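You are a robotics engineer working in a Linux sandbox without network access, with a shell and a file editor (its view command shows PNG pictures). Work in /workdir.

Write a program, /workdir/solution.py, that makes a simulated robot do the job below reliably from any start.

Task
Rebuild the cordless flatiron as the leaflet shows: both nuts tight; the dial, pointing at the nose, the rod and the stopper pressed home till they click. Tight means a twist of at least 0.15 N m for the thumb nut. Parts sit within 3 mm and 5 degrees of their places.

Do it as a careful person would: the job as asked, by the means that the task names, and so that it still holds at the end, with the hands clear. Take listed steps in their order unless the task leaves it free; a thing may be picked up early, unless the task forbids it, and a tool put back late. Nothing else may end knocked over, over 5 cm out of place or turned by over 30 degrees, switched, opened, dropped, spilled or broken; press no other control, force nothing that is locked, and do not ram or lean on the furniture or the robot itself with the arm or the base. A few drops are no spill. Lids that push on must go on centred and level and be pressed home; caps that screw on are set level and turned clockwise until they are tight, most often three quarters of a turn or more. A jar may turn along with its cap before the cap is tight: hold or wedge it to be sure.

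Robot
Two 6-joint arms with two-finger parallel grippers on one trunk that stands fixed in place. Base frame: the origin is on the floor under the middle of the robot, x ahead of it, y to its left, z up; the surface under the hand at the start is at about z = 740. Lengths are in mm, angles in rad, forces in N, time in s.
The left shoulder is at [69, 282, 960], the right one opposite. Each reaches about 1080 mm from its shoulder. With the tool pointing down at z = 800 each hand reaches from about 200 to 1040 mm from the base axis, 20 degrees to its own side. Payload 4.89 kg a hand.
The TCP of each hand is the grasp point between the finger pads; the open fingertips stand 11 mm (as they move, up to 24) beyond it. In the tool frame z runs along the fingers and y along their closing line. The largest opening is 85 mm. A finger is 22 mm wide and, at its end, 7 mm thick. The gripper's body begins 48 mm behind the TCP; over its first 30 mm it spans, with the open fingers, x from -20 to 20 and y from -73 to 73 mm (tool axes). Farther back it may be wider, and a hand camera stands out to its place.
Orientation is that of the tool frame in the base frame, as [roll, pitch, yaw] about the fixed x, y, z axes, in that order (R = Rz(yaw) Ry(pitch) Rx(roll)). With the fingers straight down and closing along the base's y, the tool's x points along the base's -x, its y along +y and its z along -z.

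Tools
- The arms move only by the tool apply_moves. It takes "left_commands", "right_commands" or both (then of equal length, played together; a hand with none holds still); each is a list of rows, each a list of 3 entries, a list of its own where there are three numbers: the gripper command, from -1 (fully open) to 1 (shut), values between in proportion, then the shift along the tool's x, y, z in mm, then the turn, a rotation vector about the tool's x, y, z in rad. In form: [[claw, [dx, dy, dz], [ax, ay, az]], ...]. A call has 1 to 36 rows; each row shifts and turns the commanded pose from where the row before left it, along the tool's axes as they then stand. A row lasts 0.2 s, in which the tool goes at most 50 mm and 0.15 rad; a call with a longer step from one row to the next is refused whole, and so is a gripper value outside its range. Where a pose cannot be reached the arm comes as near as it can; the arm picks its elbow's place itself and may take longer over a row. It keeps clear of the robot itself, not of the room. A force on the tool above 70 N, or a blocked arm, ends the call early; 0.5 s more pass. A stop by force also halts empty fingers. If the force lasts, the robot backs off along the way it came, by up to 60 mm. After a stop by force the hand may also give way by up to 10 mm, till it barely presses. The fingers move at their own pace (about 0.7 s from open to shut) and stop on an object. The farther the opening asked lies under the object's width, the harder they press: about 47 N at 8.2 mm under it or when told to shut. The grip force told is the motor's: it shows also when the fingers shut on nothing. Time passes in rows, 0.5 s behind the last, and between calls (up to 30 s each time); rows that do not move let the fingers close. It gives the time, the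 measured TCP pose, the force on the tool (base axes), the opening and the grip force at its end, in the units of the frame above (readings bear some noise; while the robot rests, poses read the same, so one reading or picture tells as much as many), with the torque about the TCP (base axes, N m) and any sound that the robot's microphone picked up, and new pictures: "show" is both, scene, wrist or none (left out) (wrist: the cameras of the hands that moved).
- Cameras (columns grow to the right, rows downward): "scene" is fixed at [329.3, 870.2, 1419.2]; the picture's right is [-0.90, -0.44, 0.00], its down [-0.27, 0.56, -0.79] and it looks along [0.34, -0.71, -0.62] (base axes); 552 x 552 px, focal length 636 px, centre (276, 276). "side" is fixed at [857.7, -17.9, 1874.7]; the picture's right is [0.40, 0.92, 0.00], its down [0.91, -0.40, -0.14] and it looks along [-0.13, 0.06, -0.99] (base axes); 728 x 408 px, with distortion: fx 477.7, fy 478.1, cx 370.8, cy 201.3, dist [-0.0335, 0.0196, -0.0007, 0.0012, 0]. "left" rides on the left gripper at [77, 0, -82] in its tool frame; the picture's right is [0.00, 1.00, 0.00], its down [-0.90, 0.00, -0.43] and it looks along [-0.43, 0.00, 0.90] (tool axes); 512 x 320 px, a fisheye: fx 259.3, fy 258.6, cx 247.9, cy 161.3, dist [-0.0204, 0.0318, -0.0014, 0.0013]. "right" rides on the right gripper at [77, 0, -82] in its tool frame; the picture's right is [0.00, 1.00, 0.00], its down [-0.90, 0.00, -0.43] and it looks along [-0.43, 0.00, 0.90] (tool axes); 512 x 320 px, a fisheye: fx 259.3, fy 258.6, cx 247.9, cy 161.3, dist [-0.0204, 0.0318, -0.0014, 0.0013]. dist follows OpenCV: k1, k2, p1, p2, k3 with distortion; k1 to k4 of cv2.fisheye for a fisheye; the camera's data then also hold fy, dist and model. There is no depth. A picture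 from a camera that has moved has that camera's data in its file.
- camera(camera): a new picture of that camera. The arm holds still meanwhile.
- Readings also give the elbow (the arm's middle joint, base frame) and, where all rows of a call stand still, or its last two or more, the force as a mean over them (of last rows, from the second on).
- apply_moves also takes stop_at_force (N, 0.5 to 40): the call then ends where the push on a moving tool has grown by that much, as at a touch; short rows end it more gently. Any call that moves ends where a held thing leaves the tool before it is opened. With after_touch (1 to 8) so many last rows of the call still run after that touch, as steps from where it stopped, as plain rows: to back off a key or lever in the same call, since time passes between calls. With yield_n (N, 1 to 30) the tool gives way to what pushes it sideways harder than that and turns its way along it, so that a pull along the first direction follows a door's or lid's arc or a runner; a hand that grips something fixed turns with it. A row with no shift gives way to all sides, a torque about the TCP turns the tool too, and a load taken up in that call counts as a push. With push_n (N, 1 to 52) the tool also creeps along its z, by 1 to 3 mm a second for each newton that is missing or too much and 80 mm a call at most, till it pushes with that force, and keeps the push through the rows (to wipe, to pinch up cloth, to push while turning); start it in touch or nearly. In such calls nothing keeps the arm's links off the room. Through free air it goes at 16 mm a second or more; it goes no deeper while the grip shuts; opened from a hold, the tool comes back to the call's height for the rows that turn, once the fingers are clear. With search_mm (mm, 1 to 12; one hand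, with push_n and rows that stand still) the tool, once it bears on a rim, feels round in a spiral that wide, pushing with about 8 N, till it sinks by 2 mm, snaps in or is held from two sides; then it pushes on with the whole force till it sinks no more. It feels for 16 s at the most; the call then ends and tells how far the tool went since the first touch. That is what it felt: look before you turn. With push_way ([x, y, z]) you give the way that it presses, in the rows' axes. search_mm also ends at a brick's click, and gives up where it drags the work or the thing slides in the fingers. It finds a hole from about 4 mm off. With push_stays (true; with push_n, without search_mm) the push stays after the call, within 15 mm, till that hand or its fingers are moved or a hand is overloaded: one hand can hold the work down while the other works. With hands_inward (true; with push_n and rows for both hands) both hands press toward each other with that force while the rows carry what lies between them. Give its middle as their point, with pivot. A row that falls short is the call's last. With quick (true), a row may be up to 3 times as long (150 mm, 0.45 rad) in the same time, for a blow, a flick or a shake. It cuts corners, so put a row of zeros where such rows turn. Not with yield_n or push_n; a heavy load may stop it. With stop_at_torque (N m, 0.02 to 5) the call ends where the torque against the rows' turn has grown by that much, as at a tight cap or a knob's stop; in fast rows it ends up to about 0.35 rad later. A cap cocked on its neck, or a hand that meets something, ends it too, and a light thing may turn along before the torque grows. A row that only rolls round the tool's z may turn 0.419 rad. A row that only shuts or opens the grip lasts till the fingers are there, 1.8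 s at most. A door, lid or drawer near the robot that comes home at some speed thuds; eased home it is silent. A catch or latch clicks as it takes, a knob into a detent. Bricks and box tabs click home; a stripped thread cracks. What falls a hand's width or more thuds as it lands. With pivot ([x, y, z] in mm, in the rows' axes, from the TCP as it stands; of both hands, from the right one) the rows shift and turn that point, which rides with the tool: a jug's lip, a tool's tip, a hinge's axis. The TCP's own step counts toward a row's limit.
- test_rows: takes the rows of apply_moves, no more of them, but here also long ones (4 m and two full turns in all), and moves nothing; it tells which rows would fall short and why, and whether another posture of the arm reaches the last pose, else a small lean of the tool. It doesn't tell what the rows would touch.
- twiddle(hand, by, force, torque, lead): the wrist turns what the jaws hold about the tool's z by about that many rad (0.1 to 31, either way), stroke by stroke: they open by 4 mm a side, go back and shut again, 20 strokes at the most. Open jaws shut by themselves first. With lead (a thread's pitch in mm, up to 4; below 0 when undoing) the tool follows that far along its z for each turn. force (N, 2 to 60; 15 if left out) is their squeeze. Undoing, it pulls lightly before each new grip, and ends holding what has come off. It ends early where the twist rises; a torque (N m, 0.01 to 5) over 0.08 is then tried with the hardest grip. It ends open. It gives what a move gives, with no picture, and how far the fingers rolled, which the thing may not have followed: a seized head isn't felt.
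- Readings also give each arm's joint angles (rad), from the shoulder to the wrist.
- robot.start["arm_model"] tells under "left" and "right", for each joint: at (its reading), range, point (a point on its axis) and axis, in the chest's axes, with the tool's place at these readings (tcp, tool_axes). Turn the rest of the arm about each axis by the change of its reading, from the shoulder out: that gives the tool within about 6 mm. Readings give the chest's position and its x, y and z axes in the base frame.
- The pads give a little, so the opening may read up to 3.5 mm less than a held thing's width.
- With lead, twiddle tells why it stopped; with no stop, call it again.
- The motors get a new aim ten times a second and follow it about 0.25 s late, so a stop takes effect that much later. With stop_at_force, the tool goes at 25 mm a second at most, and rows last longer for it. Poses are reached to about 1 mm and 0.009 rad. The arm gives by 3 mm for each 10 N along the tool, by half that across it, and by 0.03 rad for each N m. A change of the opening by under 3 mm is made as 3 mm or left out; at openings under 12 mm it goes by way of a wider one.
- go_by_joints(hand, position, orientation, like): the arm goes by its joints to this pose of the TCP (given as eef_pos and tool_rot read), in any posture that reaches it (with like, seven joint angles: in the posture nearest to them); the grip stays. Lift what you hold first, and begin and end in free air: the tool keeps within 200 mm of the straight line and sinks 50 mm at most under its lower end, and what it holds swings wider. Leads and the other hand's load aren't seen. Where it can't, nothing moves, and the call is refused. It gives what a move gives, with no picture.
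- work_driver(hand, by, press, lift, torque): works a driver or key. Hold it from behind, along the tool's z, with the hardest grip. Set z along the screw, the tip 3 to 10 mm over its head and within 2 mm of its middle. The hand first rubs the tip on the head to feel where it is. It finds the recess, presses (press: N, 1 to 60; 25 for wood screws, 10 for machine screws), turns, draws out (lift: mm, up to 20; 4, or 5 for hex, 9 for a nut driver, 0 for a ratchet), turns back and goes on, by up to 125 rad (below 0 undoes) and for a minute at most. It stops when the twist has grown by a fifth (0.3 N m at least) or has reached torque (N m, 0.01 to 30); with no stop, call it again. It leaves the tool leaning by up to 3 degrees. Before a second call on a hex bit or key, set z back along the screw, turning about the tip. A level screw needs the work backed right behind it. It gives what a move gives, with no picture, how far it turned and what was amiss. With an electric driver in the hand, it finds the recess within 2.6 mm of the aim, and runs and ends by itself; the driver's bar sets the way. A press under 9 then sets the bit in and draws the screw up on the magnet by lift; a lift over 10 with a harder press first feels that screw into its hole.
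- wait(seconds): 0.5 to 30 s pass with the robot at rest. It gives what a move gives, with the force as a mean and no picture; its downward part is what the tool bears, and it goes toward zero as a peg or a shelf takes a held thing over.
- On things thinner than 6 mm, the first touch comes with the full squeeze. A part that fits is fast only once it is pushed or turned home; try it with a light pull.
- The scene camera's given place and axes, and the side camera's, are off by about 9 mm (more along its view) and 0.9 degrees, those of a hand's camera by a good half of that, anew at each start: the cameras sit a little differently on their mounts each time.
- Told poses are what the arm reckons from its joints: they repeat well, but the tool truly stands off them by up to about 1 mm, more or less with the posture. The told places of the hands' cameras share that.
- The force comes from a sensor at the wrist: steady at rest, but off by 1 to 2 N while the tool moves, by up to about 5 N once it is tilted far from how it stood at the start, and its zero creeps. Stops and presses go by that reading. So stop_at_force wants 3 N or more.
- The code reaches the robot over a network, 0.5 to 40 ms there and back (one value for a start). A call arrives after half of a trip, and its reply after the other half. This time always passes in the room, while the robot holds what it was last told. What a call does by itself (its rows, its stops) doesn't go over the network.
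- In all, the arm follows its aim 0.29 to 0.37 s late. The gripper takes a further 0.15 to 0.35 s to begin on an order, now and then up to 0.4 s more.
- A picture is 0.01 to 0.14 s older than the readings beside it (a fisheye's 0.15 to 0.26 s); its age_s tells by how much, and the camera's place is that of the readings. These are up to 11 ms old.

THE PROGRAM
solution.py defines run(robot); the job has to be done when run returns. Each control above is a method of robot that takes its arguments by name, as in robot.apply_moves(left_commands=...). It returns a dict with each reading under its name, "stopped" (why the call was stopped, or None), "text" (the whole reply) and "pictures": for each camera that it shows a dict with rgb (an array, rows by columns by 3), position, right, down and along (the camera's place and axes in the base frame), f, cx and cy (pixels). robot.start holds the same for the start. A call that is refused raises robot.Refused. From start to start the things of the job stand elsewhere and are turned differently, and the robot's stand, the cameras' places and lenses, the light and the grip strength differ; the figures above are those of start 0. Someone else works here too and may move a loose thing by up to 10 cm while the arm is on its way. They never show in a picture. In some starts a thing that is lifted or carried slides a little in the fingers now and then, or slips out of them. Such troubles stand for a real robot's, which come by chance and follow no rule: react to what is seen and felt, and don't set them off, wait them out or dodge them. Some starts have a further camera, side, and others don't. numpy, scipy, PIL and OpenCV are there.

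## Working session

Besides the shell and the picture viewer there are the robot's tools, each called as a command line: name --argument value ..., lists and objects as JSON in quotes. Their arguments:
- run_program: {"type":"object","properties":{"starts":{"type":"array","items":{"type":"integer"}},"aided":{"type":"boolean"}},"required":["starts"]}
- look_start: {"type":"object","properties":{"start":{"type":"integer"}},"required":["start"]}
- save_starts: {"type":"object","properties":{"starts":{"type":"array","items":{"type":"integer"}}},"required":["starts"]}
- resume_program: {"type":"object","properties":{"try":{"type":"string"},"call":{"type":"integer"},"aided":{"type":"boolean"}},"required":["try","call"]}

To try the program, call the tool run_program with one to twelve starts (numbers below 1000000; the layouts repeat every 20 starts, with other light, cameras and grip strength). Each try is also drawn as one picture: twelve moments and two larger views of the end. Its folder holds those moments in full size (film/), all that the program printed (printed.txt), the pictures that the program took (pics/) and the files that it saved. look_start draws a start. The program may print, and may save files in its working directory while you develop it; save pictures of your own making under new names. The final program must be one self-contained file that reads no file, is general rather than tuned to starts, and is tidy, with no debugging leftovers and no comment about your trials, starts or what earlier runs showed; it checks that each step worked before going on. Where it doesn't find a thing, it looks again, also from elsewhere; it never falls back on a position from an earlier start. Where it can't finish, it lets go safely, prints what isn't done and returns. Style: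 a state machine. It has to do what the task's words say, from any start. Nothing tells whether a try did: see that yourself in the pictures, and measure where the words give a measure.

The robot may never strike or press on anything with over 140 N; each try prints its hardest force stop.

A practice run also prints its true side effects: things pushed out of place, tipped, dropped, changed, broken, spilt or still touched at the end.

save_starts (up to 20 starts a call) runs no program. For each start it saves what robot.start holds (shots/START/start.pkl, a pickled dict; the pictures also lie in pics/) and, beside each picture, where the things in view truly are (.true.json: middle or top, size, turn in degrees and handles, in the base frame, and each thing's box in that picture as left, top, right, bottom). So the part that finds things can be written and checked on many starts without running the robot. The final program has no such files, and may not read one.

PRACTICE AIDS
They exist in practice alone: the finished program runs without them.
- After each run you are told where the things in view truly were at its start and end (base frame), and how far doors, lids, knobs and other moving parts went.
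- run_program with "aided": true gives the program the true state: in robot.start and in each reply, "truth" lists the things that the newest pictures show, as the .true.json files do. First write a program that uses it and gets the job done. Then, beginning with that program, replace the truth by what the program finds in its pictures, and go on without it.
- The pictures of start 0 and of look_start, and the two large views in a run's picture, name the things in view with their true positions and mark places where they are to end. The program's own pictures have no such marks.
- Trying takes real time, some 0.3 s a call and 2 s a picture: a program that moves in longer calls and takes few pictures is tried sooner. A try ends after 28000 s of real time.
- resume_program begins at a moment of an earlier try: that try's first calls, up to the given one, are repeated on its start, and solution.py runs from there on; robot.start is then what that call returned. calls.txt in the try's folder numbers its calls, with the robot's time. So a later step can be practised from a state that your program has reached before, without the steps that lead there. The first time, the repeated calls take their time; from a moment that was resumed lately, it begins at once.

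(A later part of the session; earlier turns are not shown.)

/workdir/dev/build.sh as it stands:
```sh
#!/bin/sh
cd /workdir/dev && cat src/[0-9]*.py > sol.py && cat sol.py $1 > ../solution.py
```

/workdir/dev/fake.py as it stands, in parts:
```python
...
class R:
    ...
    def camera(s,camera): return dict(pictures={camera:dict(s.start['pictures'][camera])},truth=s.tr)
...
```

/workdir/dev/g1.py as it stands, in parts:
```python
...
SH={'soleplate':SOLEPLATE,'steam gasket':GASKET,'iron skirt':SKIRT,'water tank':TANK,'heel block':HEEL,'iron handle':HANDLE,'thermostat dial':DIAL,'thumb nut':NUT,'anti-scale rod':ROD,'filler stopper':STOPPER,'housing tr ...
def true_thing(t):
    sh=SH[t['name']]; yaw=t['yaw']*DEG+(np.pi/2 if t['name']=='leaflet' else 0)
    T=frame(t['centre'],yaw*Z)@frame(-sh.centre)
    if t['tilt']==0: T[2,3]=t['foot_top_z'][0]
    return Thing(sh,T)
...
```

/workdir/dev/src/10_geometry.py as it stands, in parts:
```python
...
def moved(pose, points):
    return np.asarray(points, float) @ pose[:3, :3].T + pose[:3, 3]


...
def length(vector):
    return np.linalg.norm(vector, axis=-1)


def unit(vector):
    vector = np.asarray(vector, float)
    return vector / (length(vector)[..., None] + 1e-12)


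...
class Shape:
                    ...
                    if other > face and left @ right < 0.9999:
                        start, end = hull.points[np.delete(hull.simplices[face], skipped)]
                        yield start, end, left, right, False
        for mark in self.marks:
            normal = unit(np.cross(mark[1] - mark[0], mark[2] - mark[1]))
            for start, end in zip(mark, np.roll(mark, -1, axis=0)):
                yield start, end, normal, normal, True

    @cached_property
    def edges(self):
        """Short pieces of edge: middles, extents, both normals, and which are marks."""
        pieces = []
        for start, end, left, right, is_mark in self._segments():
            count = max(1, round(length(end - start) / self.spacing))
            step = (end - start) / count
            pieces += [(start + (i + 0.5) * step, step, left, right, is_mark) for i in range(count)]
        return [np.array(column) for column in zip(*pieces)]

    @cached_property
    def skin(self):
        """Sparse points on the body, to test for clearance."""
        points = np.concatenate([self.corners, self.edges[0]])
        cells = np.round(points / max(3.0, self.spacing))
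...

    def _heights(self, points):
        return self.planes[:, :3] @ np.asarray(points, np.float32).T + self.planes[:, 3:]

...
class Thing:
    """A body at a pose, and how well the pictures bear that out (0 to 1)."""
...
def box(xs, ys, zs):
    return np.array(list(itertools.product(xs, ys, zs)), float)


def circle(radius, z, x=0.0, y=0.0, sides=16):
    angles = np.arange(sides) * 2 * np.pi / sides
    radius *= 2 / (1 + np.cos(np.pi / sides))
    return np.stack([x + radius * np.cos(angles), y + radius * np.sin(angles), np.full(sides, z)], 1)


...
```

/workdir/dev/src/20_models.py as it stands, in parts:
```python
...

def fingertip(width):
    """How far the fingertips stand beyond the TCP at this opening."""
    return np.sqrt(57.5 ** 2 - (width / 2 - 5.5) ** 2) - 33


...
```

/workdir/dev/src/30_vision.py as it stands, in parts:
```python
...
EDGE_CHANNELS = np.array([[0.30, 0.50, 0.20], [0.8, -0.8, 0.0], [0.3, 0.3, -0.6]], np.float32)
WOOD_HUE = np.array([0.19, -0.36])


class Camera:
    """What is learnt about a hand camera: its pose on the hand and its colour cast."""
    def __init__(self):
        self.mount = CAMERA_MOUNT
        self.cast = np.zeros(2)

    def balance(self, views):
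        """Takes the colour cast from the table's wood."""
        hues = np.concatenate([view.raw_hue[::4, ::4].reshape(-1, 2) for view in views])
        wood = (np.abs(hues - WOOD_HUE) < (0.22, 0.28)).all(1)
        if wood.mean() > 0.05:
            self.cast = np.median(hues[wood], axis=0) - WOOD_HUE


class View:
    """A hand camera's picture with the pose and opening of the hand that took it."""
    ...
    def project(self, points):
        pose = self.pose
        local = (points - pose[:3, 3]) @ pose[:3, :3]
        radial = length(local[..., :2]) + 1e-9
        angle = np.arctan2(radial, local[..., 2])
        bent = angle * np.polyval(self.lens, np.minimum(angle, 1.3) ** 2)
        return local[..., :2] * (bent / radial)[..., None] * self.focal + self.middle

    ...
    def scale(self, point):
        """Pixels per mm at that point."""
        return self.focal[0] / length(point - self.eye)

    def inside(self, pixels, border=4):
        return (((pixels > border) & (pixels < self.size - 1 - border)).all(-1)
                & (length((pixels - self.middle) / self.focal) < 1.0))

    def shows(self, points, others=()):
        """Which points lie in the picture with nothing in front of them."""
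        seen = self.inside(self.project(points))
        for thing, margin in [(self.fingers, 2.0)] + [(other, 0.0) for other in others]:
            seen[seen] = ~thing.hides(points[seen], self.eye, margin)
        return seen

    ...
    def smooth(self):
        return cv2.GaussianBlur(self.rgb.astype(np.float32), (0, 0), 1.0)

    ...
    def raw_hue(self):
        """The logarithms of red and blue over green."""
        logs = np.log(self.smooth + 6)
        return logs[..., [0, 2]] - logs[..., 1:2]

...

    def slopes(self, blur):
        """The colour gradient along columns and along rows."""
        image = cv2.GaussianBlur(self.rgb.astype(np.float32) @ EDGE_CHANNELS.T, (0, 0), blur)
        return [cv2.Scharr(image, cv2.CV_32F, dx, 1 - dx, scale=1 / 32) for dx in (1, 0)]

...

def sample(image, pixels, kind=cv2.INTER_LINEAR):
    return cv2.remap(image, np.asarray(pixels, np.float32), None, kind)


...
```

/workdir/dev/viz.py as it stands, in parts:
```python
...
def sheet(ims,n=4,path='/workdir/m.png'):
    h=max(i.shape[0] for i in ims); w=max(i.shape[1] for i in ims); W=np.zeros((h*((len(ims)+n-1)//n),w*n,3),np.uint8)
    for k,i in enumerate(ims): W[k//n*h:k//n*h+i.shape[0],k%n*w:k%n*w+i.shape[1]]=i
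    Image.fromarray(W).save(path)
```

```bash
cd /workdir; cat shots/0/pics/*scene*.true.json 2>/dev/null | head -c 3000; ls shots/0 shots/0/*; cat runs/005_start0/printed.txt | head -30; ls runs/005_start0; cat dev/t1.py dev/fake.py
```

```text
{"time_s": 0.0, "things": [{"name": "soleplate", "centre": [755.0, 92.0, 795.0], "size": [240.0, 108.0, 110.0], "yaw": -172.0, "tilt": 0, "foot_top_z": [740.0, 850.0], "box": [180, 219, 318, 307]}, {"name": "steam gasket", "centre": [698.0, -230.0, 751.0], "size": [22.0, 21.0, 10.0], "yaw": 9.0, "tilt": 0, "foot_top_z": [746.0, 755.0], "box": [336, 191, 347, 200]}, {"name": "iron skirt", "centre": [782.0, 363.0, 759.0], "size": [238.0, 106.0, 27.0], "yaw": 16.0, "tilt": 0, "foot_top_z": [746.0, 773.0], "box": [48, 339, 220, 398]}, {"name": "water tank", "centre": [687.0, 455.0, 773.0], "size": [93.0, 52.0, 55.0], "yaw": 16.0, "tilt": 0, "foot_top_z": [746.0, 801.0], "box": [113, 399, 196, 461]}, {"name": "heel block", "centre": [660.0, 545.0, 767.0], "size": [34.0, 52.0, 55.0], "yaw": -43.0, "tilt": 0, "foot_top_z": [740.0, 795.0], "box": [107, 468, 160, 529]}, {"name": "iron handle", "centre": [891.0, -202.0, 754.0], "size": [179.0, 30.0, 16.0], "yaw": -78.0, "tilt": 0, "foot_top_z": [746.0, 762.0], "box": [245, 158, 268, 204]}, {"name": "thermostat dial", "centre": [750.0, -166.0, 752.0], "size": [42.0, 42.0, 13.0], "yaw": -78.0, "tilt": 0, "foot_top_z": [746.0, 759.0], "box": [295, 196, 316, 211]}, {"name": "thumb nut", "centre": [665.0, -84.0, 748.0], "size": [24.0, 24.0, 16.0], "yaw": 87.0, "tilt": 0, "foot_top_z": [740.0, 756.0], "box": [324, 229, 337, 243]}, {"name": "thumb nut", "centre": [828.0, -216.0, 754.0], "size": [24.0, 24.0, 16.0], "yaw": -78.0, "tilt": 0, "foot_top_z": [746.0, 762.0], "box": [276, 178, 287, 189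]}, {"name": "anti-scale rod", "centre": [739.0, -276.0, 754.0], "size": [18.0, 18.0, 60.0], "yaw": 40.0, "tilt": 84, "foot_top_z": [741.0, 767.0], "box": [325, 169, 339, 189]}, {"name": "filler stopper", "centre": [681.0, -274.0, 757.0], "size": [18.0, 18.0, 23.0], "yaw": 168.0, "tilt": 180, "foot_top_z": [746.0, 769.0], "box": [352, 179, 361, 191]}, {"name": "housing tray", "centre": [768.0, 411.0, 745.0], "size": [250.0, 310.0, 11.0], "yaw": -74.0, "tilt": 0, "foot_top_z": [740.0, 751.0], "box": [0, 324, 256, 496]}, {"name": "fittings tray", "centre": [793.0, -223.0, 753.0], "size": [250.0, 310.0, 26.0], "yaw": -78.0, "tilt": 0, "foot_top_z": [740.0, 766.0], "box": [209, 153, 378, 232]}]}shots/0/start.pkl

shots/0:
pics
start.pkl

shots/0/pics:
000_left.json
000_left.png
000_left.true.json
000_right.json
000_right.png
000_right.true.json
000_scene.json
000_scene.png
000_scene.true.json
000_side.json
000_side.png
000_side.true.json
calls.txt
film
film.png
pics
printed.txt
solution.py
views.pkl
from viz import *
import time
ims=[]
for s in (6,17):
    P=pickle.load(open(f'../runs/004_start{s}/views.pkl','rb'))
    for idx,names in (([31,21,22,23,20,30,24,26,18,19,27],['housing tray','iron skirt','water tank']),([16,0,13,15,14,17,1,2,3,4,6],['fittings tray','iron handle','thermostat dial','steam gasket','soleplate','thumb nut'])):
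        if s==17 and idx[0]==31: idx=[21,22,23,20,24,18,19]
        cam=Camera(); V=[View(P[i],cam,frame(*P[i]['tool']),85) for i in idx]
        tr={t['name']:t for i in idx for t in P[i]['truth']}
        T=[true_thing(tr[n]) for n in names]; T0=[t.centre for t in T]
        t0=time.time(); T=[fit(t,V[:1],FLAT,reaches=(9,5,3)) for t in T]; dz=calibrate(cam,V,T); d=inverse(CAMERA_MOUNT)@cam.mount
        print(s,d[:3,3],turn_of(d)*1000,'dz',round(dz,2),round(time.time()-t0,1),[round(support(t,V,[o for o in T if o is not t]),2) for t in T], [ (t.centre-c)[:2] for t,c in zip(T,T0)][:3])
        cam.balance(V); print('  cast',cam.cast,'grain',V[0].grain,'tray hue',np.array([np.median(sample(v.hue,v.project(moved(T[0].pose,box(np.arange(-60,60,10),np.arange(-60,60,10),[6])))[None])[0],0) for v in V[:6]]).T)
        if s==6:
            if idx[0]==31:
                h=fit(true_thing(tr['heel block']),[V[0],V[5]],FLAT)
                ims+=[overlay(V[9],[T[1]]),overlay(V[3],[T[2]]),overlay(V[6],[T[2]]),overlay(V[5],[h])]
            else: ims+=[overlay(V[9],[T[4]]),overlay(V[6],[T[4]]),overlay(V[2],[T[1],T[2],T[5]]),overlay(V[3],[T[0]])]
sheet(ims)
import pickle,sys,json,glob,time
sys.path.insert(0,'/workdir')
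from solution import *
class R:
    class Refused(Exception): pass
    def __init__(s,n):
        s.start=pickle.load(open(f'/workdir/shots/{n}/start.pkl','rb')); s.r=dict(s.start); s.rows=0
        th={}
        for f in glob.glob(f'/workdir/shots/{n}/pics/*.true.json'):
            for t in json.load(open(f))['things']: th[t['name'],tuple(t['centre'])]=t
        s.tr=list(th.values())
    def camera(s,camera): return dict(pictures={camera:dict(s.start['pictures'][camera])},truth=s.tr)
    def apply_moves(s,**k):
        for h in('left','right'):
            if h+'_commands' in k:
                T=frame(s.r[h+'_eef_pos'],Rotation.from_euler('xyz',s.r[h+'_tool_rot']).as_matrix())
                for c,d,a in k[h+'_commands']:
                    assert length(d)<=50 and length(a)<=.15; T=T@frame(d,a); s.rows+=1
                s.r=dict(s.r); s.r[h+'_eef_pos']=T[:3,3]; s.r[h+'_tool_rot']=Rotation.from_matrix(T[:3,:3]).as_euler('xyz')
        return s.r
r=R(7); t=time.time(); run(r); print(r.rows,time.time()-t)
```

View /workdir/start0/pics/000_scene.png

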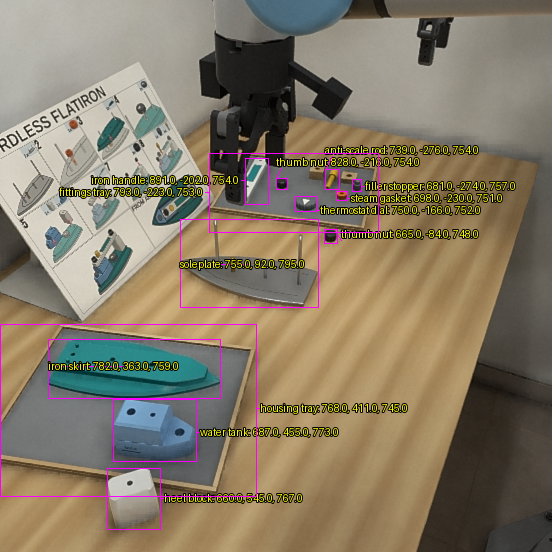

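```bash
cd /workdir/dev; cat > data.py <<'EOF'
from viz import *
import time
STARTS=[0,1,2,3,4,5,8,9,10,14,16,18]
def load(s,run='005'):
    P=pickle.load(open(f'/workdir/runs/{run}_start{s}/views.pkl','rb'))
    cams={'left':Camera(),'right':Camera()}; V=[]
    for p in P:
        v=View(p,cams[p['cam']],p['tool'],p['width']); v.tag,v.cam,v.truth=p['tag'],p['cam'],p.get('truth'); V.append(v)
    for c in cams: cams[c].balance([v for v in V if v.cam==c and v.tag=='survey'])
    return V,cams
def truth(V):
    tr={}
    for v in V:
        nuts=[t for t in v.truth if t['name']=='thumb nut']
        for t in v.truth:
            if t['name']!='thumb nut': tr.setdefault(t['name'],t)
        if len(nuts)==2:
            for i,t in enumerate(nuts): tr.setdefault(f'nut{i}',t)
    return tr
EOF
sh build.sh; python -c "
from data import *
V,c=load(1)
print([(i,v.cam[0],v.tag) for i,v in enumerate(V)])
sheet([v.rgb for v in V if v.tag=='survey']+[v.rgb for v in V if v.tag=='calib' and v.cam=='right'][:5],3)
"
```

```text
[(0, 'l', 'survey'), (1, 'r', 'survey'), (2, 'l', 'survey'), (3, 'l', 'survey'), (4, 'l', 'survey'), (5, 'l', 'survey'), (6, 'l', 'calib'), (7, 'l', 'calib'), (8, 'l', 'calib'), (9, 'l', 'calib'), (10, 'l', 'calib'), (11, 'l', 'calib'), (12, 'l', 'close0 iron skirt'), (13, 'l', 'close1 iron skirt'), (14, 'l', 'close0 water tank'), (15, 'l', 'close1 water tank'), (16, 'l', 'close0 heel block'), (17, 'l', 'close1 heel block'), (18, 'l', 'close0 soleplate'), (19, 'l', 'close1 soleplate'), (20, 'r', 'survey'), (21, 'r', 'survey'), (22, 'r', 'survey'), (23, 'r', 'survey'), (24, 'r', 'calib'), (25, 'r', 'calib'), (26, 'r', 'calib'), (27, 'r', 'calib'), (28, 'r', 'calib'), (29, 'r', 'calib'), (30, 'r', 'close0 iron handle'), (31, 'r', 'close1 iron handle'), (32, 'r', 'close0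 thermostat dial'), (33, 'r', 'close1 thermostat dial'), (34, 'r', 'close0 steam gasket'), (35, 'r', 'close1 steam gasket'), (36, 'r', 'close0 nut0'), (37, 'r', 'close1 nut0'), (38, 'r', 'close0 nut1'), (39, 'r', 'close1 nut1'), (40, 'r', 'close0 anti-scale rod'), (41, 'r', 'close1 anti-scale rod'), (42, 'r', 'close0 filler stopper'), (43, 'r', 'close1 filler stopper')]
```

View /workdir/m.png

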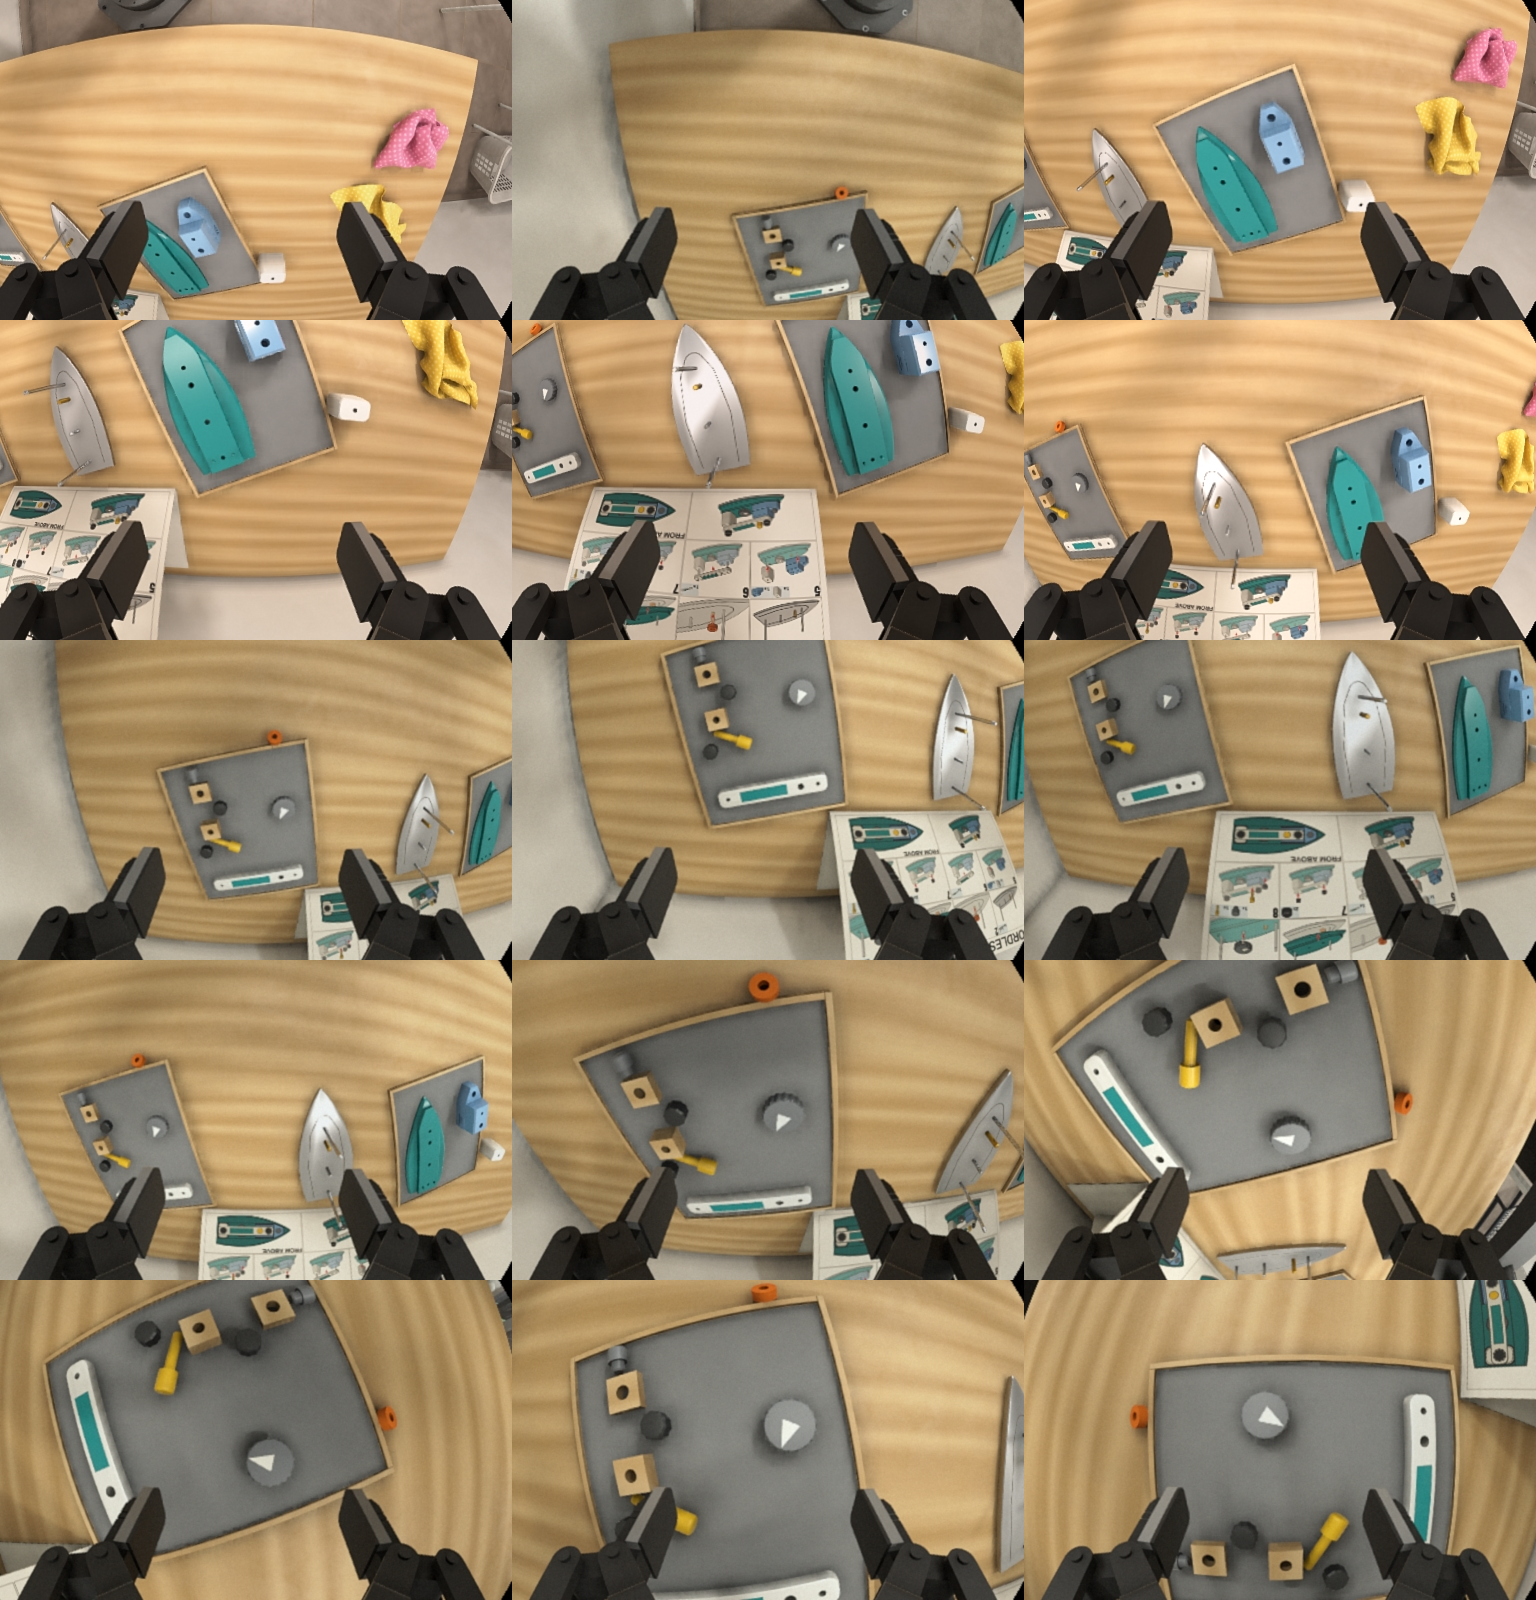

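```bash
cd /workdir/dev; cat > col.py <<'EOF'
from data import *
from collections import defaultdict
D=defaultdict(list)
for s in STARTS:
    V,c=load(s); tr=truth(V)
    W=[]
    for v in V:
        if v.tag not in('survey','calib'): continue
        wood=(np.abs(v.hue-WOOD_HUE)<(0.08,0.12)).all(-1); wl=np.median(np.log(v.smooth[...,1]+6)[wood]); W.append((v.cam[0],round(float(wl),2)))
        img=np.dstack([v.hue,np.log(v.smooth[...,1]+6)-wl])
        for n,t in tr.items():
            if t['name'] not in SH or n=='leaflet': 
                pts=np.array([t['centre']])
            else:
                T=true_thing(t); pts=np.array([T.centre])
                if 'tray' in n: pts=moved(T.pose,box([-100,-50,0,100],[-130,-60,0,60,130],[6]))
                if n in('soleplate','iron skirt'): pts=moved(T.pose,box([10,50,110,160],[-30,-10,10,30],[8]))
                if 'handle' in n: pts=moved(T.pose,box([14,42,135],[0],[16]))
                if 'dial' in n: pts=moved(T.pose,box([10],[-8,8],[12]))
                if 'rod' in n or 'stopper' in n: pts=np.array([t['centre']])
                if 'gasket' in n: pts=moved(T.pose,circle(7,9,sides=8))
            ok=v.shows(pts)
            if ok.all() and v.scale(pts[0])>(.8 if t['size'][0]<45 else .5):
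                D[t['name']].append(np.median(sample(img,v.project(pts)[None])[0],0))
    if s<3: print(s,W)
for n,d in D.items():
    print(f'{n:16}',len(d),*np.percentile(d,[5,25,50,75,95],axis=0).T)
EOF
python col.py
```

```text
Traceback (most recent call last):
  File "/workdir/dev/col.py", line 23, in <module>
    if ok.all() and v.scale(pts[0])>(.8 if t['size'][0]<45 else .5):
                                           ~^^^^^^^^
KeyError: 'size'
```

```bash
cd /workdir/dev; sed -i "s/t\['size'\]\[0\]<45/t.get('size',[99])[0]<45/" col.py; python col.py
```

```text
0 [('l', 5.08), ('r', 5.07), ('l', 5.03), ('l', 5.03), ('l', 4.98), ('l', 5.06), ('l', 4.99), ('l', 4.97), ('l', 4.91), ('l', 5.0), ('l', 4.96), ('l', 5.03), ('r', 5.05), ('r', 4.96), ('r', 5.05), ('r', 5.06), ('r', 4.97), ('r', 5.04), ('r', 5.06), ('r', 5.07), ('r', 5.13), ('r', 4.95)]
1 [('l', 5.22), ('r', 5.06), ('l', 5.19), ('l', 5.12), ('l', 5.06), ('l', 5.22), ('l', 5.12), ('l', 5.17), ('l', 5.15), ('l', 5.14), ('l', 5.2), ('l', 5.14), ('r', 5.02), ('r', 5.02), ('r', 4.97), ('r', 5.07), ('r', 4.99), ('r', 5.11), ('r', 5.0), ('r', 5.1), ('r', 5.05), ('r', 5.04)]
2 [('l', 5.02), ('r', 4.96), ('l', 4.96), ('l', 4.88), ('l', 4.9), ('l', 4.99), ('l', 4.97), ('l', 4.95), ('l', 4.99), ('l', 5.0), ('l', 4.96), ('l', 4.97), ('r', 4.91), ('r', 4.7), ('r', 4.9), ('r', 4.86), ('r', 4.81), ('r', 4.85), ('r', 4.87), ('r', 4.83), ('r', 4.91), ('r', 4.9)]
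water tank       112 [-0.32 -0.27 -0.24 -0.21 -0.09] [0.06 0.12 0.14 0.16 0.2 ] [-0.66 -0.18  0.    0.13  0.31]
iron skirt       63 [-1.02 -0.97 -0.93 -0.83 -0.72] [-0.07 -0.05 -0.04 -0.04 -0.03] [-0.2  -0.16 -0.11 -0.07 -0.02]
soleplate        55 [0.02 0.02 0.03 0.04 0.05] [-0.09 -0.07 -0.06 -0.05 -0.03] [-0.13 -0.03  0.05  0.15  0.34]
housing tray     17 [-0.    0.    0.    0.01  0.04] [-0.08 -0.05 -0.04 -0.04 -0.03] [-0.26 -0.23 -0.21 -0.2  -0.18]
iron handle      49 [0.01 0.02 0.02 0.03 0.04] [-0.1  -0.09 -0.08 -0.07 -0.06] [0.3  0.39 0.44 0.46 0.54]
fittings tray    28 [0.01 0.01 0.02 0.03 0.04] [-0.08 -0.07 -0.05 -0.04 -0.03] [-0.35 -0.25 -0.19 -0.15 -0.1 ]
leaflet          30 [0.02 0.03 0.04 0.05 0.06] [-0.13 -0.12 -0.1  -0.09 -0.07] [0.12 0.2  0.29 0.35 0.53]
heel block       65 [0.01 0.02 0.03 0.03 0.05] [-0.1  -0.09 -0.08 -0.07 -0.06] [-0.22  0.11  0.29  0.36  0.43]
yellow napkin    28 [0.16 0.18 0.2  0.2  0.22] [-0.95 -0.92 -0.85 -0.81 -0.73] [0.01 0.13 0.19 0.24 0.3 ]
steam gasket     63 [0.52 0.59 0.62 0.65 0.69] [-1.01 -0.93 -0.78 -0.72 -0.5 ] [-0.77 -0.57 -0.38 -0.26 -0.19]
thermostat dial  72 [-0.01 -0.    0.    0.01  0.02] [-0.06 -0.05 -0.03 -0.02 -0.01] [-0.39 -0.25 -0.13 -0.06  0.01]
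anti-scale rod   60 [0.17 0.22 0.23 0.25 0.27] [-1.4  -1.28 -1.12 -0.88 -0.56] [-0.69 -0.3  -0.07  0.04  0.19]
filler stopper   59 [-0.02 -0.    0.01  0.02  0.03] [-0.08 -0.06 -0.03 -0.02 -0.01] [-0.86 -0.63 -0.42 -0.28 -0.15]
thumb nut        125 [-0.01  0.01  0.02  0.03  0.04] [-0.09 -0.08 -0.06 -0.04 -0.03] [-1.13 -0.95 -0.83 -0.67 -0.42]
pink napkin      7 [0.59 0.6  0.61 0.63 0.65] [0.15 0.17 0.18 0.19 0.2 ] [-0.51 -0.47 -0.41 -0.37 -0.37]
```

```bash
cd /workdir/dev; python - <<'EOF'
import re
p='src/30_vision.py'; s=open(p).read()
s=s.replace('''WOOD_HUE = np.array([0.19, -0.36])
''','')
s=s.replace('''        self.cast = np.zeros(2)
''','''        self.cast = np.array([0.0, 0.0, 5.0])
''')
s=s.replace('''        hues = np.concatenate([view.raw_hue[::4, ::4].reshape(-1, 2) for view in views])
        wood = (np.abs(hues - WOOD_HUE) < (0.22, 0.28)).all(1)
        if wood.mean() > 0.05:
            self.cast = np.median(hues[wood], axis=0) - WOOD_HUE
''','''        casts = np.concatenate([view.tone[::4, ::4].reshape(-1, 3) for view in views]) - WOOD.tone
        for limits in ((0.22, 0.28, 1.5), (0.08, 0.12, 0.6)):
            wood = (np.abs(casts - self.cast) < limits).all(1)
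            if wood.mean() > 0.05:
                self.cast = np.median(casts[wood], axis=0)
''')
a=s.index("    @cached_property\n    def smooth"); b=s.index("    def slopes(self")
s=s[:a]+'''    def silhouette(self, things, margin=0):
        """The pixels that these things cover, grown by so many."""
        covered = np.zeros(self.rgb.shape[:2], np.uint8)
        for thing in things:
            for cloud in thing.shape.clouds:
                pixels = self.project(moved(thing.pose, cloud))
                pixels = pixels[length((pixels - self.middle) / self.focal) < 1.4]
                if len(pixels):
                    cv2.fillConvexPoly(covered, cv2.convexHull(pixels.round().astype(np.int32)), 1)
        return cv2.dilate(covered, disc(margin)) > 0

    @cached_property
    def open_pixels(self):
        """The pixels that show the room, not the fingers or the lens's rim."""
        pixels = np.indices(self.size).T
        return self.inside(pixels, 1) & ~self.silhouette([self.fingers], 12)

    @cached_property
    def tone(self):
        """The logarithms of red over green, of blue over green, and of green."""
        logs = np.log(cv2.GaussianBlur(self.rgb.astype(np.float32), (0, 0), 1.0) + 6)
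        return logs @ np.array([[1, 0, 0], [-1, -1, 1], [0, 1, 0]], np.float32)

    def likeness(self, paint):
        """How much each pixel looks like this paint, from 0 to 1."""
        misfit = (self.tone - (self.camera.cast + paint.tone).astype(np.float32)) / np.float32(paint.spread)
        likeness = 1 / (1 + (misfit * misfit).sum(2) ** 3)
        if paint.stands_out:
            around = np.log(cv2.medianBlur(self.rgb[..., 1], 51).astype(np.float32) + 6)
            likeness *= np.clip(np.abs(self.tone[..., 2] - around) / 0.15, 0, 1)
        return likeness

'''+s[b:]
s=s.replace('''def sample(image''','''def disc(radius):
    return cv2.getStructuringElement(cv2.MORPH_ELLIPSE, (2 * round(radius) + 1,) * 2)


def sample(image''')
open(p,'w').write(s)

p='src/10_geometry.py'; s=open(p).read()
s=s.replace('''    def _heights(self''','''    @cached_property
    def clouds(self):
        """Points on each solid, close enough to outline it through a fisheye."""
        on_solid = np.maximum.reduceat(self._heights(self.skin), self.first_plane) < 0.01
        return [np.concatenate([solid, self.skin[on]]) for solid, on in zip(self.solids, on_solid)]

    def _heights(self''')
open(p,'w').write(s)

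p='src/20_models.py'; s=open(p).read()
s=s.replace('''def fingertip(width):''','''@dataclass(frozen=True)
class Paint:
    """A colour as `View.tone` gives it, with the table's brightness as zero."""
    tone: tuple
    spread: tuple
    stands_out: bool = False


WOOD = Paint((0.19, -0.36, 0.0), (0.11, 0.20, 1.0))
NEUTRAL = Paint((0.02, -0.06, 0.0), (0.10, 0.16, 1.0))
FELT = Paint((0.01, -0.05, -0.22), (0.10, 0.16, 0.3))
PAPER = Paint((0.04, -0.10, 0.25), (0.10, 0.16, 0.45))
WHITE = Paint((0.02, -0.08, 0.50), (0.10, 0.16, 0.42))
BLACK = Paint((0.02, -0.06, -1.10), (0.15, 0.20, 0.6))
SLATE = Paint((0.01, -0.03, -0.40), (0.10, 0.16, 1.0), stands_out=True)
TEAL = Paint((-0.90, -0.04, -0.1), (0.50, 0.20, 1.0))
BLUE = Paint((-0.26, 0.16, -0.1), (0.22, 0.16, 1.0))
ORANGE = Paint((0.64, -0.80, -0.4), (0.22, 0.50, 1.0))
YELLOW = Paint((0.23, -1.20, -0.1), (0.16, 0.55, 1.0))


def fingertip(width):''')
open(p,'w').write(s)
EOF
cat > src/35_finding.py <<'EOF'
# --------------------------------------------------------------------------
# Finding things: colour tells where to try, edges tell whether it is there
# --------------------------------------------------------------------------

CELL = 4.0
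GRID = np.stack(np.meshgrid(np.arange(200, 1240, CELL), np.arange(-800, 800, CELL), [0.0], indexing="ij"), -1)[:, :, 0]


def chart(views, paint, z, known=()):
    """For each cell at the height z: the share of views that show the paint there, and whether any shows the cell."""
    painted, shown = np.zeros((2, *GRID.shape[:2]), np.float32)
    for view in views:
        pixels = view.project(GRID + z * Z)
        weight = view.scale(GRID + z * Z) ** 2
        clear = (view.open_pixels & ~view.silhouette(known, 3)).astype(np.float32)
        painted += weight * sample(clear * view.likeness(paint), pixels)
        shown += weight * sample(clear, pixels)
    return painted / (shown + 0.05), shown > 0.05


def footprint(thing, margin=0.0):
    """The cells under a thing that stands at the origin, as a square kernel."""
    half = int((length(thing.corners[:, :2]).max() + 30) / CELL) + 1
    cells = np.zeros((2 * half + 1,) * 2, np.uint8)
    for solid in thing.shape.solids:
        corners = moved(thing.pose, solid)[:, 1::-1] / CELL + half
        cv2.fillConvexPoly(cells, cv2.convexHull(corners.round().astype(np.int32)), 1)
    return cv2.dilate(cells, disc(margin / CELL)).astype(np.float32)


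def blobs(share, shape, poses, allowed):
    """Yields, best first, the places where a chart shows the shape's footprint, with the poses that suit each."""
    scores = []
    for pose in poses:
        inner = footprint(Thing(shape, pose))
        ring = footprint(Thing(shape, pose), 16) - footprint(Thing(shape, pose), 4)
        scores.append(cv2.filter2D(share, -1, inner / inner.sum() - 0.8 * ring / ring.sum()))
    scores = np.array(scores)
    best = scores.max(0) * allowed
    while best.max() > 0.03:
        cell = np.unravel_index(best.argmax(), best.shape)
        yield GRID[cell], [pose for pose, score in zip(poses, scores[:, *cell]) if score > 0.8 * best[cell]]
        best[length(GRID - GRID[cell]) < max(0.7 * shape.radius, 16)] = 0


def best_views(views, thing, others=(), count=3):
    """The views that show the thing largest and least hidden."""
    skin = moved(thing.pose, thing.shape.skin[::1 + len(thing.shape.skin) // 40])
    shares = [view.shows(skin + 3 * unit(view.eye - skin), others).mean() for view in views]
    ranked = sorted(zip(shares, views), key=lambda pair: -pair[0] ** 3 * pair[1].scale(thing.centre))
    return [view for share, view in ranked[:count] if share > 0.3]


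def paint_share(thing, paint, views, others=()):
    """How much of the thing's middle shows its paint."""
    points = moved(thing.pose, [(solid.mean(0) + corner) / 2 for solid in thing.shape.solids for corner in solid])
    shares = [sample(view.likeness(paint), view.project(points)[None])[0][view.shows(points, others)] for view in views]
    return np.concatenate(shares + [[0.0]]).mean()


EOF
sh build.sh; cat > t2.py <<'EOF'
from data import *
ims=[]
for s in (1,3,8,10):
    V,c=load(s); S=[v for v in V if v.tag=='survey']; t=time.time()
    r=[chart(S,p,z)[0] for p,z in((WOOD,740),(FELT,746),(PAPER,745))]
    print(time.time()-t,[k.cast for k in c.values()])
    ims.append(cv2.resize((np.dstack(r)*255).astype(np.uint8)[::-1,::-1],None,fx=1.6,fy=1.6))
sheet(ims,2)
EOF
python t2.py
```

```text
0.6427335739135742 [array([0.03, 0.  , 5.17]), array([-0.01, -0.01,  5.03])]
0.47571349143981934 [array([-0.01,  0.02,  5.13]), array([0.01, 0.01, 5.1 ])]
0.505767822265625 [array([-0.  ,  0.03,  5.03]), array([0.02, 0.01, 4.9 ])]
0.5208046436309814 [array([-0.01, -0.01,  4.97]), array([ 0.  , -0.04,  4.99])]
```

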